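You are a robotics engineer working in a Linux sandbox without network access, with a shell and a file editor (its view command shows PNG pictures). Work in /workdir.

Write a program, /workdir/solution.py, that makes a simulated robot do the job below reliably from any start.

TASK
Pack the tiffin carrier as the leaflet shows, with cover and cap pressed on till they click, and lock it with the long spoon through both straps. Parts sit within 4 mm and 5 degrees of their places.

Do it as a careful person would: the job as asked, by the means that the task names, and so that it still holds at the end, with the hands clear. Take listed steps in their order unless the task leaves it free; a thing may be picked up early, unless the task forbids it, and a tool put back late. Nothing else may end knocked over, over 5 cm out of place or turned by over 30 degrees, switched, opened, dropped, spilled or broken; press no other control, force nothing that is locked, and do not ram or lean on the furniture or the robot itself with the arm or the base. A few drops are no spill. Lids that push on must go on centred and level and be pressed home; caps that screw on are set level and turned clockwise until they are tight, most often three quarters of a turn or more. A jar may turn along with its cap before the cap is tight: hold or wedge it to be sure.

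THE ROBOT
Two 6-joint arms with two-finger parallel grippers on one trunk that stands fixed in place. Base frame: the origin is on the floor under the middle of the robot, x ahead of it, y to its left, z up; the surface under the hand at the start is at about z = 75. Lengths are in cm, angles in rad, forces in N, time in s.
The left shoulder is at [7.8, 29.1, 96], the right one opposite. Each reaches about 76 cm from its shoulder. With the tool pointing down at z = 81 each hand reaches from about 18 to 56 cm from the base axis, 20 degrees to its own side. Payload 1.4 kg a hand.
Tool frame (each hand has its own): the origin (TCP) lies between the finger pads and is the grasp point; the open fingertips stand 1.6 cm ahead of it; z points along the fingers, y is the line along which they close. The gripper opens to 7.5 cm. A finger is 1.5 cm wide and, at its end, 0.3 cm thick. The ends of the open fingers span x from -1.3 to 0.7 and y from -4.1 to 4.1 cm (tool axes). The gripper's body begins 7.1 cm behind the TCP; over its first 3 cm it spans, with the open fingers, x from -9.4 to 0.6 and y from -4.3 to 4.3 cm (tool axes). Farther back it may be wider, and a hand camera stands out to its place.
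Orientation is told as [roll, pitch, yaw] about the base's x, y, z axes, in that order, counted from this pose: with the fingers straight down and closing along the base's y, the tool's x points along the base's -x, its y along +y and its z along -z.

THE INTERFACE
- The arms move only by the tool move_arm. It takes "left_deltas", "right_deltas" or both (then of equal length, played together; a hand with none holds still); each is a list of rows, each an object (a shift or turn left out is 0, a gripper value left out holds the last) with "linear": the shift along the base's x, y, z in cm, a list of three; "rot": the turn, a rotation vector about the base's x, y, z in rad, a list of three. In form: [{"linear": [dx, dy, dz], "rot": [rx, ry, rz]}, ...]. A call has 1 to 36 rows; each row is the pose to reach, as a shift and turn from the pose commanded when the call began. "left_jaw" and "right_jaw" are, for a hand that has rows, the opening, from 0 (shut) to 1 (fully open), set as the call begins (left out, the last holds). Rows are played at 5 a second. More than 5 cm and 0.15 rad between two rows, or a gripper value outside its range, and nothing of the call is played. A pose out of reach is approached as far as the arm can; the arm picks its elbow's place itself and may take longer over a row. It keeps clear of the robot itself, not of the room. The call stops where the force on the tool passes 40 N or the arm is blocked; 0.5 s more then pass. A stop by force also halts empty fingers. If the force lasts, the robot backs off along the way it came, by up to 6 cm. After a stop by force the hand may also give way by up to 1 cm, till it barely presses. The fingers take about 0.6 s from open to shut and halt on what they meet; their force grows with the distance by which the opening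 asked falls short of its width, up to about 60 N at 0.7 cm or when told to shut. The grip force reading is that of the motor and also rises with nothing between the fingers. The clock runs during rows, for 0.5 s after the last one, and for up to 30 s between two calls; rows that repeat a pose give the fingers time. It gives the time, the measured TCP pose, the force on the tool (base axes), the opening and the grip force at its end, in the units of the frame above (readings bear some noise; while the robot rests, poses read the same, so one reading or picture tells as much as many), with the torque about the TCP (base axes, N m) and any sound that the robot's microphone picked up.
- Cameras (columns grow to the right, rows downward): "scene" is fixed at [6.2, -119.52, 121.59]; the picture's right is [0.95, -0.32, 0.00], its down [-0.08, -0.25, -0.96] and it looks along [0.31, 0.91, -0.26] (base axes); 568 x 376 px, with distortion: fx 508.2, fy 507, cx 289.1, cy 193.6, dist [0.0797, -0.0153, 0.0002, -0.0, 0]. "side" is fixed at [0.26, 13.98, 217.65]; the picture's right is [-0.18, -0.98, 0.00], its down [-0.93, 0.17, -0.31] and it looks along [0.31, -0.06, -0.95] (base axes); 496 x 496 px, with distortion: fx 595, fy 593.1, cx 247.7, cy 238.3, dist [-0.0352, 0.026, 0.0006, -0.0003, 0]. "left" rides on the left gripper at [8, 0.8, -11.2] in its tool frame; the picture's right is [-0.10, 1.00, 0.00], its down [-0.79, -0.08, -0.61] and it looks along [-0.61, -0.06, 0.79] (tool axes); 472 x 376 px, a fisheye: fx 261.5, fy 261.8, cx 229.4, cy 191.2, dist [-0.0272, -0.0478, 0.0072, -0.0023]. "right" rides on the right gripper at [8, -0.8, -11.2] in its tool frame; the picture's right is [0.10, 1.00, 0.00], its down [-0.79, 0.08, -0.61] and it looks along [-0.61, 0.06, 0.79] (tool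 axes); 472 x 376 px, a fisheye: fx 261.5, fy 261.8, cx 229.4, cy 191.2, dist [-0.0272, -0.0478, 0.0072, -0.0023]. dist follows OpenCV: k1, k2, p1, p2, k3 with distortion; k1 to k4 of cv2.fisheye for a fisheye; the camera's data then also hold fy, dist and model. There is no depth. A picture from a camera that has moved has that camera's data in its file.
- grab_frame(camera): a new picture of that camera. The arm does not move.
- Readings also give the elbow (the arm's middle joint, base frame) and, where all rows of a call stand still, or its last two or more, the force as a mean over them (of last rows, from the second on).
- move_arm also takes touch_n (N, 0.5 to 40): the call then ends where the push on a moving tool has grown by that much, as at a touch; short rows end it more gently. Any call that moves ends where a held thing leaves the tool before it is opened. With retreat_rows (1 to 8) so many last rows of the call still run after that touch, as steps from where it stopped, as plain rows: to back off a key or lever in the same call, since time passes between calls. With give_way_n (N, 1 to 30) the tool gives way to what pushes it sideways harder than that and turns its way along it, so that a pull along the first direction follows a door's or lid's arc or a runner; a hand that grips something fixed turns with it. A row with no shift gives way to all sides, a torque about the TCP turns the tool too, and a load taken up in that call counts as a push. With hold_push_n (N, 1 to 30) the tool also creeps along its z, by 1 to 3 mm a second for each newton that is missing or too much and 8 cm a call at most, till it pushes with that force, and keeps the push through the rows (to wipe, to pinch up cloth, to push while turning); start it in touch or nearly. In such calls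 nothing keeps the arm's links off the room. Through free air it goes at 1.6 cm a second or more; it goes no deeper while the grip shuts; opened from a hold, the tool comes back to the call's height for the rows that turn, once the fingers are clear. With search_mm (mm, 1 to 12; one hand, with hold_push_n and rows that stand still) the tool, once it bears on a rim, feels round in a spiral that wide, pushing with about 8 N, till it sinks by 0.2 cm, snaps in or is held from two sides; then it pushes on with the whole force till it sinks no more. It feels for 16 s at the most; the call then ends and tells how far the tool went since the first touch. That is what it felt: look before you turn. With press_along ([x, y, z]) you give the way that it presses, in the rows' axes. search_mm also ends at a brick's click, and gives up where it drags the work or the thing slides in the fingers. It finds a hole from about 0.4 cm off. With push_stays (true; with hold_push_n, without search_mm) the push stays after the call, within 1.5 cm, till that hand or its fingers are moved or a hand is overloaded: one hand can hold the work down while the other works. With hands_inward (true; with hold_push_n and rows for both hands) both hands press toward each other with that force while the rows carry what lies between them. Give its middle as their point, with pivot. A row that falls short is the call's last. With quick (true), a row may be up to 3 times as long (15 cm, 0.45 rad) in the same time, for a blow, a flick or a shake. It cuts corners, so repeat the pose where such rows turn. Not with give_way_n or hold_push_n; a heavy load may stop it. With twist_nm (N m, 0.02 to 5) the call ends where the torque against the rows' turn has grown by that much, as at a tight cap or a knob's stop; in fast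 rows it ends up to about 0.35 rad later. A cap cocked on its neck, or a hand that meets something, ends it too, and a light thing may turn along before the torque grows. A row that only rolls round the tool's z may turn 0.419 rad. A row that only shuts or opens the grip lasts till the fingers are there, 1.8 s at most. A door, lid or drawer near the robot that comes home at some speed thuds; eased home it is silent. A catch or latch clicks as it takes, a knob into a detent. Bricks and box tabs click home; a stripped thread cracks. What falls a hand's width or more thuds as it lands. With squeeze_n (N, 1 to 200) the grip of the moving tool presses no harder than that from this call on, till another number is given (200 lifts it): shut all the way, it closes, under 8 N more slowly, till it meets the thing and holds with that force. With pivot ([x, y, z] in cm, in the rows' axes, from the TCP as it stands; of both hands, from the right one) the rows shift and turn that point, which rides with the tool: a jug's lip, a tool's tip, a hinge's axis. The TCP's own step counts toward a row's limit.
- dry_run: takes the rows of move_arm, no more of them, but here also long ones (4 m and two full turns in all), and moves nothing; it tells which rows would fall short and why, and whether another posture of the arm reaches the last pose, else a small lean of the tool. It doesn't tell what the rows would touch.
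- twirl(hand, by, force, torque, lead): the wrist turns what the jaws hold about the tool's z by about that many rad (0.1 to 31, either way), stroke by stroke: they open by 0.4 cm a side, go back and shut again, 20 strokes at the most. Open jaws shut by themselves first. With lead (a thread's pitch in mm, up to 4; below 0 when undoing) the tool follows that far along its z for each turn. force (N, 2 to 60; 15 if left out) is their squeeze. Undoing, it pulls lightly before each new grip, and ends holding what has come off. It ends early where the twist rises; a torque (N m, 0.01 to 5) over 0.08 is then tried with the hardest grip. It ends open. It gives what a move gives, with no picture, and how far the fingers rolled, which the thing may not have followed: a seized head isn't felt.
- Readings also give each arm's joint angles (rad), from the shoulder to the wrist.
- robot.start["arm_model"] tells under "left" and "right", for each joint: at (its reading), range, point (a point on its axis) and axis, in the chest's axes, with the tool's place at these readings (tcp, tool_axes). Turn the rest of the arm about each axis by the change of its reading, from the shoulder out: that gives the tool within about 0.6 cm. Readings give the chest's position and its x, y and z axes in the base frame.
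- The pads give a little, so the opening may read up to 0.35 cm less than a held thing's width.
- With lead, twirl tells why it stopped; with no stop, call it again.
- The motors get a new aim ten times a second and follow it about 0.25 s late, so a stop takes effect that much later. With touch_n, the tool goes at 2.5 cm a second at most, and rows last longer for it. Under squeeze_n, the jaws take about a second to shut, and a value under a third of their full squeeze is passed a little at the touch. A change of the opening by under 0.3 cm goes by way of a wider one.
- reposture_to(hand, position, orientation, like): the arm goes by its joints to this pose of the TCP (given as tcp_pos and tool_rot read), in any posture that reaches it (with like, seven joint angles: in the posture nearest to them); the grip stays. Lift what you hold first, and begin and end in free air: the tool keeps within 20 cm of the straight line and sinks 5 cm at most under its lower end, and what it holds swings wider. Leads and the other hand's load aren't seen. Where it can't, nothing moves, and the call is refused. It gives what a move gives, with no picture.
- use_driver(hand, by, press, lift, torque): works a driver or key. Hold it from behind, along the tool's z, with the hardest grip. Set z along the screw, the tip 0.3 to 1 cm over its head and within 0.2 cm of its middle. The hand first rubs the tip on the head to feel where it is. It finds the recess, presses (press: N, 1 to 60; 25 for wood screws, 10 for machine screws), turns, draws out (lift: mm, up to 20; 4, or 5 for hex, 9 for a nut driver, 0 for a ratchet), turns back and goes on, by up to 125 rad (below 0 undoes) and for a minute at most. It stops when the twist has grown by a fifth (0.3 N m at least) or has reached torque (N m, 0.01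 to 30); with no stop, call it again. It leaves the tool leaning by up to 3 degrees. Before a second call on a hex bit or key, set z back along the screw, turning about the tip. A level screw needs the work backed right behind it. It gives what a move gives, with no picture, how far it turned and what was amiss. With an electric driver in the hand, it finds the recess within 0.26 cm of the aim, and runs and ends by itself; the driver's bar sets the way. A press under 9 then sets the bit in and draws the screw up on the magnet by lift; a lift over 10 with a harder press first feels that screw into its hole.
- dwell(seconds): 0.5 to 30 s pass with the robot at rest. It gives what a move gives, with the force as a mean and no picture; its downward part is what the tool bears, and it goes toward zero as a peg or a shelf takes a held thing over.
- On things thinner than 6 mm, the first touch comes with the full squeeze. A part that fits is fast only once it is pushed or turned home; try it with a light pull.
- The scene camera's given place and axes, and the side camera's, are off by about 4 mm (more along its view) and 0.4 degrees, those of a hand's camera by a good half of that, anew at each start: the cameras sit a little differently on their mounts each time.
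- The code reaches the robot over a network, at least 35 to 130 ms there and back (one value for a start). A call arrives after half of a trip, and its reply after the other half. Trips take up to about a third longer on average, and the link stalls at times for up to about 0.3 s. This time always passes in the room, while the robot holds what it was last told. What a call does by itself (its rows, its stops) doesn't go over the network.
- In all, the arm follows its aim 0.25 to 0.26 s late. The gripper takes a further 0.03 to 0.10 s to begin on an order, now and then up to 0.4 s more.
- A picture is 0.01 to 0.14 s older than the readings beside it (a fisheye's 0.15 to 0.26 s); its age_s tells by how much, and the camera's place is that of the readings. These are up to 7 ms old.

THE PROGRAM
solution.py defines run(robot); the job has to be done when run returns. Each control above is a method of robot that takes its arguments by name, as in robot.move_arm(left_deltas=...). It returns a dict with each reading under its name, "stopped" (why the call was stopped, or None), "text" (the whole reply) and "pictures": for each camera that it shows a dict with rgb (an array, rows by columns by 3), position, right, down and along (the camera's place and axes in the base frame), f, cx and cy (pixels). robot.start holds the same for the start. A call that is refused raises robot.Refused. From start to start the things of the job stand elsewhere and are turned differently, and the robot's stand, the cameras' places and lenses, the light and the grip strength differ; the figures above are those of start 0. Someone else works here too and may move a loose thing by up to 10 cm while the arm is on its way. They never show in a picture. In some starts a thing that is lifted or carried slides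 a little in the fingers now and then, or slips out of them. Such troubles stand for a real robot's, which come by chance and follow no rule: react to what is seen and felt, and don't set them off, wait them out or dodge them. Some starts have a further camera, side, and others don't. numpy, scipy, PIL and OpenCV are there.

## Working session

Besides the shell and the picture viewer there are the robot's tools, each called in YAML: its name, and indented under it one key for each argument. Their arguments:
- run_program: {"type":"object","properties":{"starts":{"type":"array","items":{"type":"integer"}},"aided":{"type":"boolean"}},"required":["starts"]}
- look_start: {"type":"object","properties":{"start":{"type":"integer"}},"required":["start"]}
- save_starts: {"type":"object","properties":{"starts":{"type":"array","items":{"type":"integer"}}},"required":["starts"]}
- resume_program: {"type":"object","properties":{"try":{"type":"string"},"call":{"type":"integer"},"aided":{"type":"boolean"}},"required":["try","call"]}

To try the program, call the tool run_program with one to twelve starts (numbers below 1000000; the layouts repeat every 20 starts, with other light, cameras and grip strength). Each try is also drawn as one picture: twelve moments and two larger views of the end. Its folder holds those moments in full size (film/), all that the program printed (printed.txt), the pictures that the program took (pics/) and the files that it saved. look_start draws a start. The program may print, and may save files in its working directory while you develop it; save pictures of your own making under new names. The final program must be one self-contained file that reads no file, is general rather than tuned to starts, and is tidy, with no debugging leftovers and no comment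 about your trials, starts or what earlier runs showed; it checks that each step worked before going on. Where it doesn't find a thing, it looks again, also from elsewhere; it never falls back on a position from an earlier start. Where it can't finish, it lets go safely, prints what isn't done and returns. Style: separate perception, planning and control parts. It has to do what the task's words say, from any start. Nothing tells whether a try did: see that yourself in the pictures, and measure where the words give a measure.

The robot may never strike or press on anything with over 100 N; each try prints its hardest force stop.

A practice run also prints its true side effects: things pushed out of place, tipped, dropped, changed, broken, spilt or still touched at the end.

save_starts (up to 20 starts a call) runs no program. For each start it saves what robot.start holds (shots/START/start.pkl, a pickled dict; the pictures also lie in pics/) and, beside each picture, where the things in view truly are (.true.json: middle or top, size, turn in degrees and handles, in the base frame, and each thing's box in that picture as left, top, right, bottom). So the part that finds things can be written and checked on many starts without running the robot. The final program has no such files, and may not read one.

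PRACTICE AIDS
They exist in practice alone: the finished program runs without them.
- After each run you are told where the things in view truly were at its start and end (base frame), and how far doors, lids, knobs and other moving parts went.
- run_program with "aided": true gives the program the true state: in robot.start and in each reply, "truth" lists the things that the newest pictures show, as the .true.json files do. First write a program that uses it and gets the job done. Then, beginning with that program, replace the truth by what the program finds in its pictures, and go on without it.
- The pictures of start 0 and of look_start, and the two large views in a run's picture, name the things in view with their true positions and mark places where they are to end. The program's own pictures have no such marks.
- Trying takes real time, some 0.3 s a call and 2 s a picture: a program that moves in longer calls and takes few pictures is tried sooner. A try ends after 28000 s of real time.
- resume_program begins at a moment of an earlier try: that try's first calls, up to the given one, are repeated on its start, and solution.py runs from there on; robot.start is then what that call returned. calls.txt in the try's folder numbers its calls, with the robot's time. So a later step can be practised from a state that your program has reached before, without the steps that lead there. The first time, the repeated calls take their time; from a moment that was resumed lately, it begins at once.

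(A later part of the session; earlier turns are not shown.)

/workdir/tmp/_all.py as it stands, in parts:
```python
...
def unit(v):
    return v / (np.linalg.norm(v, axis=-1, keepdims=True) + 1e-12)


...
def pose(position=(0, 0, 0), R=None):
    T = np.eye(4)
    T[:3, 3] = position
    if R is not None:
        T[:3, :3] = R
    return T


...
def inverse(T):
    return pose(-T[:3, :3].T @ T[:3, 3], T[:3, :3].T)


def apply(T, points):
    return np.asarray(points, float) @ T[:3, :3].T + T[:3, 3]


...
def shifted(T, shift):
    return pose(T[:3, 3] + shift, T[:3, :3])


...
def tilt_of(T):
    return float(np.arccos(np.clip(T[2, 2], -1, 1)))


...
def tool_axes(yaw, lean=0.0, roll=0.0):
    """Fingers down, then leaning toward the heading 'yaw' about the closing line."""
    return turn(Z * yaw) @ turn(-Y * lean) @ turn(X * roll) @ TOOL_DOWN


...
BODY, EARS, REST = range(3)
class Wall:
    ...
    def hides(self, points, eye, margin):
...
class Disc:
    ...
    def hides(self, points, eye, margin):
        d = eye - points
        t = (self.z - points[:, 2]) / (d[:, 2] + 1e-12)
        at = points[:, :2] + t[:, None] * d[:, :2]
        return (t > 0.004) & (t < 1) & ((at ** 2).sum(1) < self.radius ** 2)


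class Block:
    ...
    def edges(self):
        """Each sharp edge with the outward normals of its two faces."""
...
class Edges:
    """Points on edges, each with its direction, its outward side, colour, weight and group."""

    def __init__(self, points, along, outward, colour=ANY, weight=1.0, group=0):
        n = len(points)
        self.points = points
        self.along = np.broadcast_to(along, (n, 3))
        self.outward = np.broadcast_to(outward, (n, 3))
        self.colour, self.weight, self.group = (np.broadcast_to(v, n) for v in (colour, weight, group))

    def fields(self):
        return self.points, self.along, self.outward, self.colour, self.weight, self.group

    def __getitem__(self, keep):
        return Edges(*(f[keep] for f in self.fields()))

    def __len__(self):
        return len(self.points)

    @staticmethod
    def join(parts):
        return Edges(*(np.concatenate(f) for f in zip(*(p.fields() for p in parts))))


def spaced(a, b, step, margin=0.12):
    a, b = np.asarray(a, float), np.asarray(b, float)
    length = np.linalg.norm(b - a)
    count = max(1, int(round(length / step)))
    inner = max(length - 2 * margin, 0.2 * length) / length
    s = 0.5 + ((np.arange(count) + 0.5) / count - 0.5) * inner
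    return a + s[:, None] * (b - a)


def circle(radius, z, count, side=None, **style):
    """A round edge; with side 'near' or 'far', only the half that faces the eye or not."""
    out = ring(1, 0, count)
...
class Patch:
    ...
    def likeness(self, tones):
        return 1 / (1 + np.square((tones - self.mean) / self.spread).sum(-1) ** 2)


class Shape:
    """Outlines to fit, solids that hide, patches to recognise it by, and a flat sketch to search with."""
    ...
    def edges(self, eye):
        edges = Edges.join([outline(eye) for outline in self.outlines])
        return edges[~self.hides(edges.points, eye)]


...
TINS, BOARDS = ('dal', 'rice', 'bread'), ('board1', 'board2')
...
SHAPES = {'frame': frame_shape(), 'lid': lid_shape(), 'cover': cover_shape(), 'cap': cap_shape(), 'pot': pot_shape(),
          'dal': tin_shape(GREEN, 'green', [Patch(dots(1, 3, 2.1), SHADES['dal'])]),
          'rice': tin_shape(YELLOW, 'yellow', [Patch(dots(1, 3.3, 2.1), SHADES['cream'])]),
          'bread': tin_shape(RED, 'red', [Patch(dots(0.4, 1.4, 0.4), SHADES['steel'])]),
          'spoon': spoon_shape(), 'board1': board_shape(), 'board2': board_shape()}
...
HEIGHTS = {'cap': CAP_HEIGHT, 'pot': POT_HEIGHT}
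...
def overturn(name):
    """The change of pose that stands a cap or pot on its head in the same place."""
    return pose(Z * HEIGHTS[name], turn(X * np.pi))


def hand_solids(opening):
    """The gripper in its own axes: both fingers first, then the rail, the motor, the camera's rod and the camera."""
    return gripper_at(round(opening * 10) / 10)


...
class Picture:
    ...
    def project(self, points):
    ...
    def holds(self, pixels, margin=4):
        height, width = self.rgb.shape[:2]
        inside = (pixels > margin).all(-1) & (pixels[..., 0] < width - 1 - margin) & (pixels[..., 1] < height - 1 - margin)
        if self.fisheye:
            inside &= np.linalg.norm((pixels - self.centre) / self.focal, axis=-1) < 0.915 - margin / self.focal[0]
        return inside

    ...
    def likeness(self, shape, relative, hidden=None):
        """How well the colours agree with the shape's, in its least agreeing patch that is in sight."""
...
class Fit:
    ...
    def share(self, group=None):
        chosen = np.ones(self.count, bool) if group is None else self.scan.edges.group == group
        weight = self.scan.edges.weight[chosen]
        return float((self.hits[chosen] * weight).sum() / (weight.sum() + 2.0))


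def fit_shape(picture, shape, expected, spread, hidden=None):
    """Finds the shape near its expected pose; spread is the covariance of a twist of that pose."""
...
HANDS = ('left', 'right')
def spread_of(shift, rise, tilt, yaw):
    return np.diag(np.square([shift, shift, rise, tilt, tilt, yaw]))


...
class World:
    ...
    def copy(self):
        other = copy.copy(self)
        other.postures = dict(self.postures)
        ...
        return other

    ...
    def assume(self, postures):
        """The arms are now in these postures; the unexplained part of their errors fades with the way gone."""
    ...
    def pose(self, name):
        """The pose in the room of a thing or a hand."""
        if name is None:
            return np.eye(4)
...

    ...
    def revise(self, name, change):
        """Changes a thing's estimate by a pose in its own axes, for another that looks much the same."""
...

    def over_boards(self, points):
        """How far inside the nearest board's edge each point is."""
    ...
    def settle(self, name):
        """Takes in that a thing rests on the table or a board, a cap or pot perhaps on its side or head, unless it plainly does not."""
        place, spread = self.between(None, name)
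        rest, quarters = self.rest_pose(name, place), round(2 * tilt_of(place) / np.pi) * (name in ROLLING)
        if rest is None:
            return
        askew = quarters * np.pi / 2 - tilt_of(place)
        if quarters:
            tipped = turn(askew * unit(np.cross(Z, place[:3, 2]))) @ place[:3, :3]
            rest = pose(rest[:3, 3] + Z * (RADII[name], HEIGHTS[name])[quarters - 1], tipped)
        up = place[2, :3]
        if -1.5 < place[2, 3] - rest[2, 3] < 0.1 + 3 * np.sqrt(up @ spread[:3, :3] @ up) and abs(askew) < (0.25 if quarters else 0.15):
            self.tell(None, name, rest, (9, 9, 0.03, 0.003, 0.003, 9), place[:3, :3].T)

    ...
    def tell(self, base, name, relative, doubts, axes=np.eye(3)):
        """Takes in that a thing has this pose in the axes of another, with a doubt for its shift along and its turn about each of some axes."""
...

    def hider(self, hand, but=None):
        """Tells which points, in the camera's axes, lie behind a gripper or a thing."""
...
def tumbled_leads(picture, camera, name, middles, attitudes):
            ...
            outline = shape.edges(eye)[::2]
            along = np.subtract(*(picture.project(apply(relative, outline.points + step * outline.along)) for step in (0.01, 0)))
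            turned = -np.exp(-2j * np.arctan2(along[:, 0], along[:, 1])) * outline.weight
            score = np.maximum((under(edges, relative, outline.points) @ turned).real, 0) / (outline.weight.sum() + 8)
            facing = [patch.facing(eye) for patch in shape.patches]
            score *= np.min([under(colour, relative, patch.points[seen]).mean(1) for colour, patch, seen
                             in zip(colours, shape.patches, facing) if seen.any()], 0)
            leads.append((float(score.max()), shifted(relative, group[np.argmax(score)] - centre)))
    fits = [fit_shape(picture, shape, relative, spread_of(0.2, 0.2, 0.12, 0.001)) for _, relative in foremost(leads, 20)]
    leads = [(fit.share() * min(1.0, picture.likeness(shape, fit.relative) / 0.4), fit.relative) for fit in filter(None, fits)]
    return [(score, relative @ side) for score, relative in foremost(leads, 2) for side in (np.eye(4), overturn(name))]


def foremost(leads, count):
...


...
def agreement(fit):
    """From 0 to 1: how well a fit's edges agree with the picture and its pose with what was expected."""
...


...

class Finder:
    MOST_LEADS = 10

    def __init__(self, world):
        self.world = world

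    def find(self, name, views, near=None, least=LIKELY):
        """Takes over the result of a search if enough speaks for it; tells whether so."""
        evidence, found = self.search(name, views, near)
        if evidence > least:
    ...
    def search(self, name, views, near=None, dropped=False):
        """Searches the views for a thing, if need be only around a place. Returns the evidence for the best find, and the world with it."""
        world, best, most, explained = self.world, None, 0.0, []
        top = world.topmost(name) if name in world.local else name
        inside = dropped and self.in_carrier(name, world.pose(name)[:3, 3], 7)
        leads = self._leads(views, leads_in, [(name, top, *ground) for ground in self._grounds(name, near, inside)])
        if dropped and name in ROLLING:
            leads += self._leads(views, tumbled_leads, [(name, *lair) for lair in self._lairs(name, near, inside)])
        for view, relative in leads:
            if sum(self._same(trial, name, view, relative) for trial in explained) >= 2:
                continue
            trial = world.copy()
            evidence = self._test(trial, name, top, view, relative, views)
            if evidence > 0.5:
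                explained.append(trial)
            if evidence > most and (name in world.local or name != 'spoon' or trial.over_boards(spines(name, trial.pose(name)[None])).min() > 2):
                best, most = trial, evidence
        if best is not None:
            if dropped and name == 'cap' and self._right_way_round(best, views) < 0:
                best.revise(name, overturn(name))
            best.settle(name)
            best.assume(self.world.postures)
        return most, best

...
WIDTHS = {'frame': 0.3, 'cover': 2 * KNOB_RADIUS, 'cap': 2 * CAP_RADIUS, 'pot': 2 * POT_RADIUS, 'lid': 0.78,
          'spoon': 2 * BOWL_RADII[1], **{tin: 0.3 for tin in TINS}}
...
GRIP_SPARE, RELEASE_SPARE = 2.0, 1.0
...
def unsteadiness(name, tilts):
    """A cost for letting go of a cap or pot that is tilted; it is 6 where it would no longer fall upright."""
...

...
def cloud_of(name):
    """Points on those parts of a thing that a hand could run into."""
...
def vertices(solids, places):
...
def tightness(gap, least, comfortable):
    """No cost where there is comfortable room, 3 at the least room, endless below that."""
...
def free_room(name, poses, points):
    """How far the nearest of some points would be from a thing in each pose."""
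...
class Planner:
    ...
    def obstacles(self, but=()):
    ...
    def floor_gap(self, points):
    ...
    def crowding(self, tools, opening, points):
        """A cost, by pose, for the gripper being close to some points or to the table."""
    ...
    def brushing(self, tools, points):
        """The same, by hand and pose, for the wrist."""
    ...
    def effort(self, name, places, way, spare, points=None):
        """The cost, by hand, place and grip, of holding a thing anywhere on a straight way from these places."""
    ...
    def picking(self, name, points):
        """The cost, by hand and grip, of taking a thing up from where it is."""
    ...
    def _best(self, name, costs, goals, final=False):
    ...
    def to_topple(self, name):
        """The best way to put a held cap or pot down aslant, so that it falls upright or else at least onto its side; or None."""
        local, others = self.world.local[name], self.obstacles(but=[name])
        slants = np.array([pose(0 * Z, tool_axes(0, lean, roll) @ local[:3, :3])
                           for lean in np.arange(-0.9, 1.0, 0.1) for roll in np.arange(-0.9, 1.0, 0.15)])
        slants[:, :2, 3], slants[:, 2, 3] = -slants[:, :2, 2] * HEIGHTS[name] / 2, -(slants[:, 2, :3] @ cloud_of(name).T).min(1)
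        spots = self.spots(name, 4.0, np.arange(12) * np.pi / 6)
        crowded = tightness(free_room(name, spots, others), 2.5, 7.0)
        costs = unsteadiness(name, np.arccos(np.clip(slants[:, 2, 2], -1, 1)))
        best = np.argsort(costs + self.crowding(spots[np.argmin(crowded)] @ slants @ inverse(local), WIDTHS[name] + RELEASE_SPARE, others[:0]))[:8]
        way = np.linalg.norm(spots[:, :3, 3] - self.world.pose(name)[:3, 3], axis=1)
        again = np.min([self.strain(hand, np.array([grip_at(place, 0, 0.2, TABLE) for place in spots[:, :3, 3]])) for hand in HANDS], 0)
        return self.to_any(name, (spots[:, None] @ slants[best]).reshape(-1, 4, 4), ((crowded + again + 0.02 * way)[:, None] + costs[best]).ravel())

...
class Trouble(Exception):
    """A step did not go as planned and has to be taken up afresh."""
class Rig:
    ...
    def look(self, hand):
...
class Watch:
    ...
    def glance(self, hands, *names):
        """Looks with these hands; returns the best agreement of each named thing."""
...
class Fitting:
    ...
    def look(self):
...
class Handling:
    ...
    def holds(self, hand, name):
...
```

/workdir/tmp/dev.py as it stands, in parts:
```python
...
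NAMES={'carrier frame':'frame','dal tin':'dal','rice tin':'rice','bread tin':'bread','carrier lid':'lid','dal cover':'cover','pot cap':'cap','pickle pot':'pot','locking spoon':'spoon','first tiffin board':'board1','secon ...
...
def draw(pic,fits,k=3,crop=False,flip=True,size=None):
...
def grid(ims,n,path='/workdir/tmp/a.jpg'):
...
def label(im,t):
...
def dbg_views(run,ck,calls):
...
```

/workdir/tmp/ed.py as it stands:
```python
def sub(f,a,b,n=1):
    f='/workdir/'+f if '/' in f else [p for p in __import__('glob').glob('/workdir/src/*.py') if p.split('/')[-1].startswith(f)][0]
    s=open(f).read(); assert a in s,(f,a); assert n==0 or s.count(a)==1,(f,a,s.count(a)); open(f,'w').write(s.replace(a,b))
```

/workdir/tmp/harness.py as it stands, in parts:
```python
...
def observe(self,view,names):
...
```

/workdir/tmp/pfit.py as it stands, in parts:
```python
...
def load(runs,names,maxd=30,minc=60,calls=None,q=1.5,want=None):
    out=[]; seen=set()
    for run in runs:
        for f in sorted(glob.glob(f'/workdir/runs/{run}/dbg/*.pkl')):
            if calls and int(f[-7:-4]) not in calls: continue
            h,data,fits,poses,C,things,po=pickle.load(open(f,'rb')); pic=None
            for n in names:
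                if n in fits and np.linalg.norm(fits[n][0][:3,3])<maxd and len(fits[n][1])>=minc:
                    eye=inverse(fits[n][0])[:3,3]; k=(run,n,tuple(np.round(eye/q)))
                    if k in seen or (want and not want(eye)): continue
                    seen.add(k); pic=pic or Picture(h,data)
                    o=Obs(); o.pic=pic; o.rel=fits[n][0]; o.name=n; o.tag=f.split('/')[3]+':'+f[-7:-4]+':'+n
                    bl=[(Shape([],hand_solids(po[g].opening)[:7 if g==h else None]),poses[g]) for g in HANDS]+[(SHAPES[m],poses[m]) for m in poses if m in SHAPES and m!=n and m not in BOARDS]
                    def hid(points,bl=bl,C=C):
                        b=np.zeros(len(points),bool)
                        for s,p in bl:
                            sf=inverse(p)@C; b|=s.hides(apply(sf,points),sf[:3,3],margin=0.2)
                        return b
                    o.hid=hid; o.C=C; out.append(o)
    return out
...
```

```bash
cd /workdir/tmp; grep -E "==|!!|search|sunk|held" ../runs/037_start58/calls.log | cut -c1-170 | head -70
```

```text
   search cap 1.34 (array([42.34, -0.86, 74.52]), array([ 0.06, -0.  , -1.  ]))
== locate cap True [42.34 -0.86 74.52] [ 0.06 -0.   -1.  ]
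!! TROUBLE no way to go on was found
   search cap 0.71 (array([42.  , -0.94, 74.69]), array([ 0.07, -0.13,  0.99]))
== locate cap True [42.   -0.94 74.69] [ 0.07 -0.13  0.99]
== pick cap right 3.5 final
   sunk [ 0.02  0.09  0.06 -0.    0.   -0.  ]
   held [-0.08  0.03  0.24 -0.07 -0.03 -0.  ]
!! TROUBLE the cap does not go in
!! TROUBLE the cap does not go in
== down cap [46.19 -4.11 75.  ] tilt 0.00 cost 0.4
   search cap 1.03 (array([46.41, -4.64, 74.97]), array([ 0., -0.,  1.]))
== locate cap True [46.41 -4.64 74.97] [ 0. -0.  1.]
== pick cap right 1.3 final
   sunk [ 0.09  0.16  0.07 -0.01  0.    0.  ]
   held [ 0.16 -0.17  0.11  0.01  0.02  0.02]
!! TROUBLE the cap does not go in
!! TROUBLE the cap does not go in
== down cap [ 47.32 -20.11  75.16] tilt 0.08 cost 0.4
   search cap 1.57 (array([ 47.22, -20.43,  74.96]), array([ 0.54, -0.16, -0.83]))
== locate cap True [ 47.22 -20.43  74.96] [ 0.54 -0.16 -0.83]
!! TROUBLE no way to go on was found
   search cap 1.24 (array([ 47.27, -20.34,  75.88]), array([-0., -0., -1.]))
== locate cap True [ 47.27 -20.34  75.88] [-0. -0. -1.]
== pick cap right 5.1 ('odd', 2.0, 4.2, array([ 0.24,  0.51, -0.83]))
   sunk [ 0.32  0.17  0.36 -0.    0.   -0.  ]
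   held [ 0.06 -0.23 -0.44  0.01  0.01 -0.01]
!! TROUBLE no way to go on was found
!! TROUBLE no way to go on was found
!! TROUBLE no way to go on was found
!! TROUBLE no way to go on was found
!! TROUBLE no way to go on was found
!! TROUBLE no way to go on was found
!! TROUBLE no way to go on was found
```

```bash
cd /workdir/tmp; export OMP_NUM_THREADS=1 OPENBLAS_NUM_THREADS=1; head -60 ../runs/037_start58/calls.log | cut -c1-150; cat > x8.py <<'EOF'
from dev import *
run,name=sys.argv[1:3]; last=None
for f in sorted(glob.glob(f'/workdir/runs/{run}/dbg/*.pkl')):
    h,data,fits,poses,C,things,po=pickle.load(open(f,'rb'))
    t=[t for t in things or [] if NAMES.get(t['name'])==name]
    if not t: continue
    s=(tuple(t[0]['centre']),t[0].get('tilt'))
    if last is None or np.linalg.norm(np.subtract(s[0],last[0]))>float(os.environ.get('D',0.5)) or abs((s[1] or 0)-(last[1] or 0))>8:
        print(f[-7:-4],s,'est',apply(poses[name],Z*HEIGHTS.get(name,0)/2),poses[name][:3,2]); last=s
EOF
D=3 python x8.py 037_start58 cap | head -40
```

```text
[ck 271]
272 repo l 0 {'hand': 'left', 'position': [39.25, -0.2, 91.05], 'orientation': [-0.063, -0.279, -0.85], 'like': [0.712, 0.632, 0.0, 1.257, 0.984, 1.47
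273 move l 4 {'left_jaw': 0.0} [39.17, -0.19, 90.98] [-0.7, 0.0, -0.4] 0.0  
274 move l 4 {'left_jaw': 0.2} [39.19, -0.18, 90.98] [-1.8, -0.1, 0.4] 1.5  
275 move l 10  [39.12, -0.08, 93.16] [0.1, 0.7, -1.4] 1.5  
276 move r 4 {'right_jaw': 0.5893333333333334} [24.11, -46.18, 103.33] [-0.8, 0.8, 0.3] 4.42  
278 move l 18  [29.88, 22.33, 100.25] [0.6, -0.6, 1.0] 1.5  
279 move l 18  [24.54, 45.14, 102.86] [-0.1, -1.6, -1.1] 1.5  
281 move r 20  [32.27, -22.12, 99.77] [-0.7, 0.8, -0.6] 4.42  
282 move r 20  [38.85, -0.24, 89.59] [-0.1, -0.5, 0.9] 4.42  
283 look r  board1 0.96/78/1 bread 0.93/71/3 pot 0.94/39/0 frame 0.93/27/0
285 move r 15  [39.53, -0.16, 89.27] [1.2, 1.4, -0.9] 4.42  
286 look r  board1 0.95/57/2 board2 0.94/31/2 dal 0.58/91/1 rice 0.65/81/1 bread 0.78/200/2 pot 0.93/80/3 frame 0.90/167/3 spoon 0.95/56/0
   search cap 1.34 (array([42.34, -0.86, 74.52]), array([ 0.06, -0.  , -1.  ]))
== locate cap True [42.34 -0.86 74.52] [ 0.06 -0.   -1.  ]
!! TROUBLE no way to go on was found
[ck 286]
287 move l 4 {'left_jaw': 0.2} [24.55, 45.24, 102.92] [-1.1, -0.9, -0.3] 1.5  
288 move r 4 {'right_jaw': 0.5893333333333334} [39.54, -0.2, 89.29] [0.2, 0.9, 0.4] 4.42  
289 move r 9  [39.6, -0.24, 91.9] [0.1, -1.6, -0.5] 4.42  
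291 move r 11  [39.85, 1.28, 88.9] [-1.1, 0.1, 0.3] 4.42  
292 look r  board1 0.94/43/0 board2 0.93/43/1 lid 0.91/100/3 dal 0.69/119/4 rice 0.78/106/4 bread 0.85/213/2 pot 0.90/30/1 frame 0.82/173/2 spoon 0.90
294 move r 26  [40.25, -2.83, 89.25] [1.6, 0.2, 0.1] 4.42  
295 look r  board1 0.95/64/1 bread 0.90/87/2 pot 0.94/40/0 frame 0.95/58/1
   search cap 0.71 (array([42.  , -0.94, 74.69]), array([ 0.07, -0.13,  0.99]))
== locate cap True [42.   -0.94 74.69] [ 0.07 -0.13  0.99]
== pick cap right 3.5 final
297 move r 23 {'right_jaw': 0.8266666666666667} [41.92, -0.62, 82.98] [0.9, 1.4, -0.4] 6.22  
298 look r  cap 0.88/66/4 board1 0.89/56/2 dal 0.58/118/3 rice 0.83/83/2 bread 0.73/102/0 pot 0.93/54/4 frame 0.87/151/4
299 move r 8  [41.58, -0.33, 78.97] [-0.6, 0.5, 0.7] 6.22  
300 look r  cap 0.77/70/6 board1 0.88/54/1 dal 0.65/89/1 rice 0.84/70/1 bread 0.76/54/1 frame 0.84/86/5
301 move r 6  [41.58, -0.42, 78.52] [0.0, 0.3, -0.1] 6.22  
302 move r 6  [41.39, -0.5, 78.13] [0.2, -0.7, -0.4] 6.22  
303 move r 6  [41.6, -0.25, 78.5] [1.0, -0.3, -0.5] 6.22  
304 move r 5  [41.43, -0.48, 77.83] [-0.5, -1.0, 0.7] 6.22  
305 move r 7  [41.58, -0.3, 77.13] [0.6, 0.1, 0.8] 6.22  
   sunk [ 0.02  0.09  0.06 -0.    0.   -0.  ]
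306 move r 4 {'right_jaw': 0.0} [41.56, -0.33, 77.01] [-0.7, 0.0, 1.8] 4.06  
307 move r 9  [41.61, -0.31, 79.33] [0.9, 0.1, -0.7] 4.06  
308 look r  cap 0.87/52/6 board1 0.94/49/1 dal 0.67/88/1 rice 0.85/70/1 bread 0.75/63/2 frame 0.79/91/1
   held [-0.08  0.03  0.24 -0.07 -0.03 -0.  ]
[ck 308]
310 move r 30  [35.18, -9.57, 91.49] [0.9, 0.8, -0.4] 4.06  
311 look r  cap* 0.73/58/8 bread 0.66/147/3 frame 0.86/97/1 pot 0.89/47/1 board1 0.96/54/1 rice 0.63/43/2
       cap [0.07 0.1  3.48 0.7  0.22 0.25] sd [0.05 0.05 0.08 2.04 2.14 7.24] 
312 move r 12  [35.03, -9.71, 88.88] [-0.5, 0.4, 0.0] 4.06  
313 look r  cap 0.83/54/1 bread 0.66/139/3 frame 0.85/44/1 board1 0.96/52/1 rice 0.54/47/1
       cap [-0.1  -0.04  0.87 -0.14  2.44 -0.3 ] sd [0.03 0.04 0.06 1.62 1.74 7.24] 
314 move r 6  [35.06, -9.61, 89.04] [-0.7, -0.3, -0.5] 4.06  
315 move r 6  [35.15, -9.64, 89.14] [-0.7, 0.1, -0.1] 4.06  
316 look r  cap 0.83/52/1 bread 0.66/142/3 frame 0.87/49/1 pot 0.50/20/0 board1 0.96/52/1 rice 0.56/47/2
       cap [ 0.05  0.06  1.13  0.79  1.38 -0.01] sd [0.03 0.04 0.05 1.42 1.52 7.24] 
317 move r 6  [35.05, -9.72, 89.02] [0.4, 0.0, 1.0] 4.06  
318 move r 6  [35.21, -9.72, 89.35] [-0.5, -0.8, 0.1] 4.06  
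319 look r  cap* 0.89/52/1 bread 0.64/143/2 frame 0.83/51/2 board1 0.96/52/0 rice 0.61/47/2
       cap [ 0.1   0.03  1.3   1.01  0.65 -0.62] sd [0.03 0.03 0.05 1.29 1.38 7.23] 
320 move r 6  [35.06, -9.71, 89.13] [0.1, -0.5, 0.1] 4.06  
321 move r 6  [35.11, -9.78, 89.07] [0.2, -0.7, 0.5] 4.06  
322 move r 6  [35.25, -9.77, 89.25] [0.3, -0.5, 0.4] 4.06  
323 move r 6  [35.14, -9.8, 89.15] [-1.1, -1.0, -0.2] 4.06  
283 ((41.8, -1.1, 75.5), 180) est [39.55 -0.9  75.47] [0. 0. 1.]
311 ((35.2, -10.2, 90.0), 176) est [35.13 -9.93 89.73] [-0.   -0.01  1.  ]
379 ((35.0, -10.4, 87.0), 174) est [ 34.92 -10.04  86.57] [ 0.   -0.01  1.  ]
401 ((35.2, -10.4, 90.1), 174) est [35.11 -9.99 89.66] [-0.02 -0.02  1.  ]
415 ((35.2, -10.2, 87.0), 174) est [35.15 -9.83 86.6 ] [-0.   -0.01  1.  ]
468 ((46.5, -4.5, 77.6), 174) est [46.37 -4.13 77.12] [-0.   -0.01  1.  ]
499 ((34.9, -10.3, 89.7), 177) est [ 35.04 -10.03  89.7 ] [-0.01 -0.01  1.  ]
649 ((46.7, -20.6, 77.1), 177) est [ 46.95 -20.2   77.01] [-0.06  0.    1.  ]
```

```bash
cd /workdir/tmp; export OMP_NUM_THREADS=1 OPENBLAS_NUM_THREADS=1; S=300 R=45 python x4.py 037_start58 cap 283 286 292 295 298 300 308 311; python x5.py 037_start58 271 cap 283 286 | cut -c1-150;  python x5.py 037_start58 286 cap 292 295 | cut -c1-150
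```

```text
[([41.8, -1.1, 75.5], 180, 26.0)]
1.15 [41.6  -0.76 75.87] [-0.  0.  1.] 286:0.89/6/0.88/w60 283:0.82/8/0.60/w61
1.04 [41.6  -1.   75.88] [-0.  0.  1.] 283:0.81/2/0.57/w60 286:0.83/8/0.88/w61
0.00 [ 38.6  -17.86  75.88] [-0.  0.  1.] 286:-
0.00 [35.   -9.46 86.19] [-0.  0.  1.] 286:0.14/1/0.01/w54
0.00 [ 37.7  -11.2   75.88] [-0.  0.  1.] 283:-
1.40 [41.91 -0.94 75.23] [-0.22 -0.05 -0.97] 286:0.85/2/0.96/w83 283:0.81/16/0.99/w83
1.31 [41.85 -0.87 75.4 ] [-0.04  0.08 -1.  ] 283:0.83/2/1.00/w82 286:0.79/17/0.96/w82
0.70 [41.18 -1.19 76.87] [ 0.7   0.63 -0.32] 283:0.81/2/0.73/w83 286:0.51/4/0.90/w84
0.90 [41.18 -1.19 76.87] [-0.7  -0.63  0.32] 283:0.85/4/0.56/w60 286:0.70/6/0.85/w63
0.98 [41.49 -1.16 76.44] [ 0.89  0.31 -0.34] 283:0.82/1/0.53/w84 286:0.64/3/0.90/w83
1.05 [41.49 -1.16 76.44] [-0.89 -0.31  0.34] 283:0.90/10/0.66/w60 286:0.75/7/0.91/w60
0.98 [41.19 -0.78 76.69] [ 0.93 -0.19 -0.31] 286:0.81/2/0.68/w83 283:0.64/5/0.89/w84
1.14 [41.19 -0.78 76.69] [-0.93  0.19  0.31] 286:0.90/7/0.93/w61 283:0.82/10/0.67/w60
   search cap 1.40 (array([42.27, -1.01, 74.6 ]), array([-0.04,  0.06, -1.  ]))
[([41.8, -1.1, 75.5], 180, 26.0)]
0.67 [41.3  -0.64 75.88] [0. 0. 1.] 292:0.92/3/0.65/w60 295:-
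0.00 [36.5  -6.99 75.88] [-0. -0.  1.] 295:-
0.00 [ 41.   -15.64  75.88] [0. 0. 1.] 292:-
0.39 [41.93 -0.93 75.32] [-0.05  0.17 -0.98] 292:0.67/0/0.94/w83 295:-
0.71 [41.93 -0.93 75.32] [ 0.05 -0.17  0.98] 292:0.93/0/0.65/w63 295:-
0.39 [41.9  -0.91 75.36] [-0.05  0.19 -0.98] 292:0.67/0/0.94/w83 295:-
0.48 [41.2  -0.3  76.76] [ 0.92 -0.39 -0.07] 292:0.84/4/0.35/w83 295:-
0.62 [41.2  -0.3  76.76] [-0.92  0.39  0.07] 292:0.89/7/0.75/w60 295:-
0.34 [41.09 -0.26 77.01] [-0.83  0.56  0.02] 292:0.89/7/0.32/w62 295:-
0.22 [41.09 -0.26 77.01] [ 0.83 -0.56 -0.02] 292:0.83/5/0.28/w85 295:-
0.00 [47.54 19.69 77.85] [ 0.94 -0.34 -0.06] 295:0.21/1/0.08/w54
0.00 [47.54 19.69 77.85] [-0.94  0.34  0.06] 295:0.18/1/0.09/w32
   search cap 0.71 (array([42.  , -0.94, 74.69]), array([ 0.07, -0.13,  0.99]))
```

View /workdir/tmp/a.jpg

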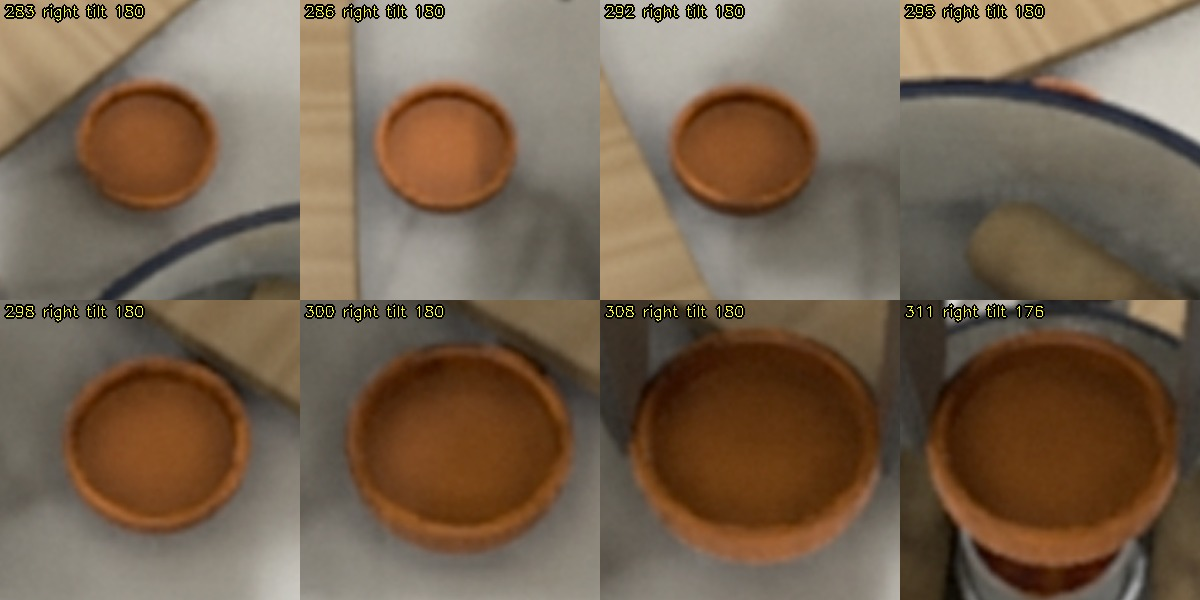

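```bash
cd /workdir/tmp; export OMP_NUM_THREADS=1 OPENBLAS_NUM_THREADS=1; ls ../runs/037_start58/ck | tr '\n' ' '; cat > x9.py <<'EOF'
from harness import *
cks=sorted(glob.glob('/workdir/runs/037_start58/ck/*.pkl'))
for f in cks[-9:-6]:
    job,ex=pickle.load(open(f,'rb')); print(f[-7:],job.world.parent['cap'])
    if job.world.parent['cap'] in HANDS: break
W,P=job.world,job.planner; name='cap'
print(W.local['cap'],W.pose('right'))
local, others = W.local[name], P.obstacles(but=[name])
grid_=[(lean,roll) for lean in np.arange(-0.9, 1.0, 0.1) for roll in np.arange(-0.9, 1.0, 0.15)]
slants = np.array([pose(0 * Z, tool_axes(0, lean, roll) @ local[:3, :3]) for lean,roll in grid_])
slants[:, :2, 3], slants[:, 2, 3] = -slants[:, :2, 2] * HEIGHTS[name] / 2, -(slants[:, 2, :3] @ cloud_of(name).T).min(1)
spots = P.spots(name, 4.0, np.arange(12) * np.pi / 6)
crowded = tightness(free_room(name, spots, others), 2.5, 7.0)
tilts=np.arccos(np.clip(slants[:, 2, 2], -1, 1)); costs = unsteadiness(name, tilts)
cr=P.crowding(spots[np.argmin(crowded)] @ slants @ inverse(local), WIDTHS[name] + RELEASE_SPARE, others[:0])
for i in np.argsort(costs+cr)[:12]: print(np.round(grid_[i],2),'%.2f'%tilts[i],costs[i],cr[i])
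print(P.to_topple(name))
EOF
python x9.py
cat > v1.py <<'EOF'
from dev import *
import random
rows=[]; fs=sorted(glob.glob('/workdir/runs/03[0-7]*/dbg/*.pkl')); random.seed(1); random.shuffle(fs); n={0:0,1:0}
for f in fs:
    h,data,fits,poses,C,things,po=pickle.load(open(f,'rb'))
    t=[t for t in things or [] if NAMES.get(t['name'])=='cap']
    if not t: continue
    tilt=t[0].get('tilt') or 0
    if 10<tilt<170: continue
    k=int(tilt>90)
    if n[k]>=160: continue
    c=np.array(t[0]['centre'])
    if 'cap' in fits and np.linalg.norm(apply(poses['cap'],Z*.47)-c)<1: c=apply(poses['cap'],Z*.47)
    pic=Picture(h,data); rel=inverse(C)@pose(c-Z*0.47)
    if not pic.holds(pic.project(rel[:3,3]),25): continue
    blockers=[(Shape([], hand_solids(po[g].opening)[:7 if g==h else None]), poses[g]) for g in HANDS]+[(SHAPES[m],poses[m]) for m in poses if m in SHAPES and m not in BOARDS and m!='cap']
    def hidden(points):
        b=np.zeros(len(points),bool)
        for sh,pl in blockers:
            sf=inverse(pl)@C; b|=sh.hides(apply(sf,points),sf[:3,3],margin=0.2)
        return b
    fit=fit_shape(pic,SHAPES['cap'],rel,spread_of(0.3,0.3,0.03,0.001),hidden)
    if fit is None or fit.share()<0.6 or fit.count<25: continue
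    n[k]+=1; rows.append((k,f,fit.relative,blockers and [(s,inverse(p)@C) for s,p in blockers],data,h))
pickle.dump([(k,f,r,[(None,b) for s,b in bl],d,h) for k,f,r,bl,d,h in rows],open('capviews.pkl','wb'))
out=[]
for k,f,rel,bl,data,h in rows:
    pic=Picture(h,data)
    def hidden(points):
        b=np.zeros(len(points),bool)
        for sh,sf in bl: b|=sh.hides(apply(sf,points),sf[:3,3],margin=0.2)
        return b
    hollow=fit_shape(pic,SHAPES['cap'],rel@overturn('cap'),spread_of(0.1,0.1,0.03,0.001),hidden)
    if hollow is None: continue
    out.append((k,np.linalg.norm(rel[:3,3]),unit(inverse(rel)[:3,3])[2],hollow.share(EARS),np.sum(hollow.scan.edges.group==EARS),f[14:]))
pickle.dump(out,open('capvotes.pkl','wb'))
for k in (0,1):
  for lo,hi in ((0,17),(17,24),(24,32),(32,99)):
    s=np.array([o[3] for o in out if o[0]==k and lo<=o[1]<hi and o[2]>0.45 and o[4]>15])
    if len(s): print('flipped' if k else 'upright',lo,hi,len(s),np.percentile(s,[0,10,50,90,100]))
EOF
time python v1.py
```

```text
271.pkl 286.pkl 308.pkl 395.pkl 462.pkl 473.pkl 495.pkl 561.pkl 642.pkl 654.pkl 660.pkl 679.pkl 681.pkl 683.pkl 685.pkl 687.pkl 689.pkl 691.pkl 695.pkl 660.pkl None
679.pkl right
[[-0.37  0.74  0.56 -0.71]
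 [-0.9  -0.44 -0.    0.05]
 [ 0.25 -0.5   0.83  1.33]
 [ 0.    0.    0.    1.  ]] [[ -0.35  -0.9    0.24  46.64]
 [ -0.74   0.43   0.51 -21.27]
 [ -0.57  -0.    -0.82  78.94]
 [  0.     0.     0.     1.  ]]
[-0.7  -0.15] 1.84 11.187267566513158 0.4444076701847206
[-0.7  0. ] 1.85 11.28149457408255 0.743830094840285
[-0.6 -0.3] 1.92 12.108522489925042 0.11707663052001188
[-0.7 -0.3] 1.82 10.91823878221033 1.3717529030472544
[-0.6  -0.15] 1.94 12.42403456226915 0.0
[-0.6  0. ] 1.95 12.534847422872822 0.0
[-0.8  -0.15] 1.74 10.014771904648368 2.5775753155772696
[-0.6  -0.45] 1.88 11.608158970924633 0.9882324156433091
[-0.6   0.15] 1.94 12.433668042883877 0.17994078401120614
[-0.5  -0.45] 1.97 12.777608939456817 0.048488970060703546
[-0.7   0.15] 1.84 11.195464595747817 1.6615588433182362
[-0.5 -0.6] 1.91 12.023613492096228 0.9101418814660089
None
upright 0 17 50 [0.03 0.09 0.18 0.33 0.53]
upright 17 24 24 [0.01 0.03 0.15 0.31 0.41]
upright 24 32 15 [0.01 0.02 0.05 0.29 0.42]
upright 32 99 20 [0.14 0.25 0.6  0.77 0.81]
flipped 0 17 107 [0.39 0.56 0.73 0.79 0.82]
flipped 17 24 8 [0.47 0.55 0.7  0.88 0.89]
flipped 24 32 29 [0.27 0.51 0.74 0.86 0.89]
real	0m39.349s
user	0m32.447s
sys	0m4.102s
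```

```bash
cd /workdir/tmp; export OMP_NUM_THREADS=1 OPENBLAS_NUM_THREADS=1; cat >> x9.py <<'EOF'
def to_any(self, name, goals, extra):
    points = self.obstacles(but=[name])
    costs = self.picking(name, points)[:, None] + extra[:, None]
    e=self.effort(name, goals, Z * self.HOVER, RELEASE_SPARE)
    rough = (costs + e).min((0, 2)); print(len(goals),np.isfinite(extra).sum(),np.isfinite(e[1]).sum(),np.isfinite(rough).sum())
    chosen = np.argsort(rough)[:16]
    for c in chosen:
        tool=goals[c]@inverse(local); s=hand_solids(5.2)
        print('%.1f'%rough[c],tool[:3,3],tool[:3,2],self.crowding(tool[None],5.2,points),self.brushing(tool[None],points)[1],self.floor_gap(vertices(s[4:],tool[None])),self.floor_gap(vertices(s[:4],tool[None])))
Planner.to_any=to_any; P.to_topple(name)
EOF
python x9.py | tail -18
```

```text
None
7200 3648 1746 549
10.1 [ 46.58 -19.38  78.64] [ 0.48 -0.54 -0.69] [inf] [inf] [0.24] [0.07]
10.1 [ 47.43 -20.99  78.64] [-0.15  0.71 -0.69] [inf] [0.] [-0.56] [-0.73]
10.2 [ 46.58 -15.38  78.64] [ 0.48 -0.54 -0.69] [inf] [inf] [0.24] [0.07]
10.2 [ 47.43 -16.99  78.64] [-0.15  0.71 -0.69] [inf] [0.] [-0.56] [-0.73]
10.3 [ 38.58 -27.38  79.44] [ 0.48 -0.54 -0.69] [inf] [inf] [1.04] [0.87]
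10.3 [ 39.01 -27.16  79.44] [ 0.15 -0.71 -0.69] [inf] [inf] [1.04] [0.87]
10.3 [ 38.95 -28.97  79.44] [ 0.23  0.69 -0.69] [inf] [0.] [0.24] [0.07]
10.3 [ 34.95 -28.97  79.44] [ 0.23  0.69 -0.69] [inf] [0.] [0.24] [0.07]
10.3 [ 34.58 -27.38  79.44] [ 0.48 -0.54 -0.69] [2.72] [inf] [1.04] [0.87]
10.3 [ 35.01 -27.16  79.44] [ 0.15 -0.71 -0.69] [inf] [inf] [1.04] [0.87]
10.3 [ 35.43 -28.99  79.44] [-0.15  0.71 -0.69] [inf] [0.18] [0.24] [0.07]
10.4 [47.43 -4.99 78.64] [-0.15  0.71 -0.69] [inf] [0.] [0.24] [0.07]
10.4 [ 38.95 -32.97  79.44] [ 0.23  0.69 -0.69] [inf] [0.] [0.24] [0.07]
10.4 [ 39.01 -31.16  79.44] [ 0.15 -0.71 -0.69] [inf] [inf] [1.04] [0.87]
10.4 [ 39.43 -28.99  79.44] [-0.15  0.71 -0.69] [inf] [0.06] [0.24] [0.07]
10.5 [ 35.01 -31.16  79.44] [ 0.15 -0.71 -0.69] [inf] [inf] [1.04] [0.87]
```

```bash
cd /workdir/tmp; export OMP_NUM_THREADS=1 OPENBLAS_NUM_THREADS=1; cat > e.py <<'EOF'
from ed import sub
sub('i_', """        chosen = np.argsort(rough)[:16]
        return self._best(name, costs[:, chosen] + self.effort(name, goals[chosen], Z * self.HOVER, RELEASE_SPARE, points), goals[chosen])
""", """        for chosen in np.split(np.argsort(rough), (16, 48, 112))[:3]:
            if np.isfinite(rough[chosen]).any():
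                best = self._best(name, costs[:, chosen] + self.effort(name, goals[chosen], Z * self.HOVER, RELEASE_SPARE, points), goals[chosen])
                if best:
                    return best
        return None
""")
sub('i_', """        costs = unsteadiness(name, np.arccos(np.clip(slants[:, 2, 2], -1, 1)))
        best = np.argsort(costs + self.crowding(spots[np.argmin(crowded)] @ slants @ inverse(local), WIDTHS[name] + RELEASE_SPARE, others[:0]))[:8]
""", """        costs = unsteadiness(name, np.arccos(np.clip(slants[:, 2, 2], -1, 1)))
        costs += self.crowding(pose(Z * TABLE) @ slants @ inverse(local), WIDTHS[name] + RELEASE_SPARE, others[:0])
        best = np.argsort(costs)[:8]
""")
sub('g_', """    fits = [fit_shape(picture, shape, relative, spread_of(0.2, 0.2, 0.12, 0.001)) for _, relative in foremost(leads, 20)]
    leads = [(fit.share() * min(1.0, picture.likeness(shape, fit.relative) / 0.4), fit.relative) for fit in filter(None, fits)]
""", """    fits = [(fit_shape(picture, shape, relative, spread_of(0.2, 0.2, 0.08, 0.001)), relative) for _, relative in foremost(leads, 20)]
    leads = [(fit.share() * min(1.0, picture.likeness(shape, fit.relative) / 0.4), relative) for fit, relative in fits if fit]
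""")
sub('g_', """            if dropped and name == 'cap' and self._right_way_round(best, views) < 0:""", """            if dropped and name == 'cap' and right_way_round(best, views) < 0:""")
sub('g_', '''    @staticmethod
    def _right_way_round(world, views):
        """How much speaks for the cap lying as it is thought to: only its hollow side shows an inner rim."""
        votes = 0.0
        for view in views:
            world.assume(view.postures)
            fit = world.fit(view, 'cap')
            facing = unit(inverse(fit.relative)[:3, 3])[2] if agreement(fit) > GOOD else 0.0
            if abs(facing) > 0.45:
                relative = fit.relative @ overturn('cap') if facing > 0 else fit.relative
                hollow = fit_shape(view.picture, SHAPES['cap'], relative, spread_of(0.1, 0.1, 0.03, 0.001), world.hider(view.hand, 'cap'))
                if hollow is not None:
                    votes += facing * (0.55 - hollow.share(EARS)) * np.sum(hollow.scan.edges.group == EARS)
        return votes

''', '')
sub('g_', '''class Finder:
''', '''def right_way_round(world, views):
    """How much speaks for the cap lying as it is thought to: only its hollow side shows an inner rim, and only from close by."""
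    world, votes = world.copy(), 0.0
    for view in views:
        world.assume(view.postures)
        fit = world.fit(view, 'cap')
        eye = inverse(fit.relative)[:3, 3] if agreement(fit) > GOOD else 0 * Z
        facing = unit(eye)[2]
        if abs(facing) > 0.45 and np.linalg.norm(eye) < 32:
            relative = fit.relative @ overturn('cap') if facing > 0 else fit.relative
            hollow = fit_shape(view.picture, SHAPES['cap'], relative, spread_of(0.1, 0.1, 0.03, 0.001), world.hider(view.hand, 'cap'))
            if hollow is not None:
                votes += facing * (0.44 - hollow.share(EARS)) * np.sum(hollow.scan.edges.group == EARS)
    return votes


class Finder:
''')
sub('f_', """        if rest is None:
            return
        askew =""", """        if rest is None:
            lowest = place[2, 3] + min(0, HEIGHTS.get(name, 0) * place[2, 2]) - RADII[name] * np.sin(tilt_of(place))
            if name != 'spoon' and lowest < TABLE + BOARD + 1:
                floor = TABLE + BOARD * (self.over_boards(place[:3, 3]) > 0)
                self.tell(None, name, shifted(place, Z * (floor - lowest)), (9, 9, 0.25, 9, 9, 9), place[:3, :3].T)
            return
        askew =""")
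EOF
python e.py; python x5.py 037_start58 271 cap 283 286 | cut -c1-150;  python x5.py 037_start58 286 cap 292 295 | cut -c1-150 | tail -1; grep -n "look" ../runs/037_start58/calls.log | awk '$1+0>0' | grep -E ":(47[0-9]|48[0-9]|65[0-9]|66[0-9]) " | cut -c1-60
```

```text
[([41.8, -1.1, 75.5], 180, 26.0)]
1.15 [41.6  -0.76 75.87] [-0.  0.  1.] 286:0.89/6/0.88/w60 283:0.82/8/0.60/w61
1.04 [41.6  -1.   75.88] [-0.  0.  1.] 283:0.81/2/0.57/w60 286:0.83/8/0.88/w61
0.00 [ 38.6  -17.86  75.88] [-0.  0.  1.] 286:-
0.00 [35.   -9.46 86.19] [-0.  0.  1.] 286:0.14/1/0.01/w54
0.00 [ 37.7  -11.2   75.88] [-0.  0.  1.] 283:-
1.13 [42.   -0.8  75.47] [ 0. -0. -1.] 286:0.82/4/0.94/w83 283:0.71/5/0.98/w84
1.14 [41.6  -0.8  75.48] [ 0. -0. -1.] 283:0.77/0/1.00/w83 286:0.75/3/0.96/w83
0.12 [41.2 -1.2 77.1] [-0.56 -0.83  0.  ] 283:0.70/3/0.61/w62 286:0.34/1/0.77/w62
0.00 [41.2 -1.2 77.1] [ 0.56  0.83 -0.  ] 283:0.49/0/0.92/w84
0.00 [42.  -2.  77.1] [-0.56 -0.83  0.  ] 283:0.41/2/0.81/w62
0.00 [42.  -2.  77.1] [ 0.56  0.83 -0.  ] 283:0.44/2/0.77/w85
0.46 [41.2 -0.8 77.1] [-0.98  0.2  -0.  ] 286:0.74/9/0.84/w62 283:0.52/13/0.63/w62
0.76 [41.2 -0.8 77.1] [ 0.98 -0.2   0.  ] 286:0.76/10/0.71/w84 283:0.59/5/0.88/w84
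   search cap 1.15 (array([41.97, -0.65, 75.87]), array([-0.,  0., -1.]))
   search cap 0.67 (array([42.01, -0.94, 74.68]), array([ 0.07, -0.14,  0.99]))
262:473 look r  cap 0.87/70/6 board1 0.94/38/0 dal 0.64/107/
265:476 look r  board1 0.97/76/0 bread 0.91/77/2 pot 0.90/32
267:479 look r  board1 0.88/29/1 board2 0.93/47/2 lid 0.87/1
272:482 look r  cap* 0.89/74/8 board1 0.88/20/0 lid 0.75/95/
274:484 look r  cap* 0.94/71/3 board1 0.89/20/0 lid 0.75/153
501:657 look r  board1 0.96/47/0 board2 0.95/42/2 dal 0.48/4
503:660 look r  board2 0.98/82/2 lid 0.96/186/5 spoon 0.93/9
511:665 look r  board1 0.96/47/1 board2 0.95/42/1 dal 0.51/4
513:668 look r  board2 0.98/82/2 lid 0.97/186/4 spoon 0.93/9
```

```bash
cd /workdir/tmp; export OMP_NUM_THREADS=1 OPENBLAS_NUM_THREADS=1; cat > e.py <<'EOF'
from ed import sub
sub('o_', """        if self.watch.glance([hand], name)[name] <= GOOD:
            self.watch.lost.add(name)
            raise Trouble('the %s is not where it was' % name)
        if self.world.parent[name] is None:
            self.world.settle(name)
""", """        view = self.rig.look(hand)
        if self.watch.observe(view, [name])[0] <= GOOD:
            self.watch.lost.add(name)
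            raise Trouble('the %s is not where it was' % name)
        if name == 'cap' and right_way_round(self.world, [view]) < -6:
            self.world.revise(name, overturn(name))
            raise Trouble('the cap lies the other way up')
        if self.world.parent[name] is None:
            self.world.settle(name)
""")
EOF
python e.py; cat > x10.py <<'EOF'
from harness import *
for ck,calls in ((286,(292,)),(308,(298,300)),(473,(473,476,479,482,484)),(654,(657,660,665,668))):
    job,views=dbg_views('037_start58',ck,calls); W=job.world
    for v in views:
        h,data,fits,poses,C,things,po=pickle.load(open('/workdir/runs/037_start58/dbg/%03d.pkl'%v.call,'rb'))
        w=W.copy(); w.assume(v.postures); t=[t for t in things if NAMES.get(t['name'])=='cap']
        if not t: continue
        w.put('cap',pose(np.array(t[0]['centre'])-0.47*Z),spread_of(0.5,0.5,0.03,0.001)); print(v.call,'%.1f'%right_way_round(w,[v]))
job,ex=pickle.load(open('/workdir/runs/037_start58/ck/679.pkl','rb')); t=job.planner.to_topple('cap'); print(t.cost,tilt_of(t.goal),t.goal@t.grip)
EOF
python x10.py
```

```text
292 1.5
298 -10.5
300 -4.0
473 -10.6
476 5.2
479 -0.2
482 -6.5
484 -9.4
657 -12.0
660 -12.5
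665 -7.1
668 -10.8
13.110114253410776 1.8488855634780936 [[  0.38   0.87   0.32  34.8 ]
 [  0.66  -0.5    0.56 -28.72]
 [  0.64  -0.    -0.76  79.54]
 [  0.     0.     0.     1.  ]]
```

```bash
cd /workdir/tmp; export OMP_NUM_THREADS=1 OPENBLAS_NUM_THREADS=1; cat > x10.py <<'EOF'
from harness import *
ims=[]
for ck,calls in ((286,(292,)),(308,(298,300)),(473,(476,479)),(654,(657,))):
    job,views=dbg_views('037_start58',ck,calls); W=job.world
    for v in views:
        h,data,fits,poses,C,things,po=pickle.load(open('/workdir/runs/037_start58/dbg/%03d.pkl'%v.call,'rb'))
        w=W.copy(); w.assume(v.postures); t=[t for t in things if NAMES.get(t['name'])=='cap']
        w.put('cap',pose(np.array(t[0]['centre'])-0.47*Z),spread_of(0.5,0.5,0.03,0.001)); f=w.fit(v,'cap')
        g=fit_shape(v.picture,SHAPES['cap'],f.relative@overturn('cap'),spread_of(0.1,0.1,0.03,0.001),w.hider(v.hand,'cap'))
        ims.append(label(draw(v.picture,[g],k=8,crop=True,size=400),'%d %.2f %.2f'%(v.call,g.share(),g.share(EARS))))
grid(ims,3)
EOF
python x10.py
```

```text
(no output)
```

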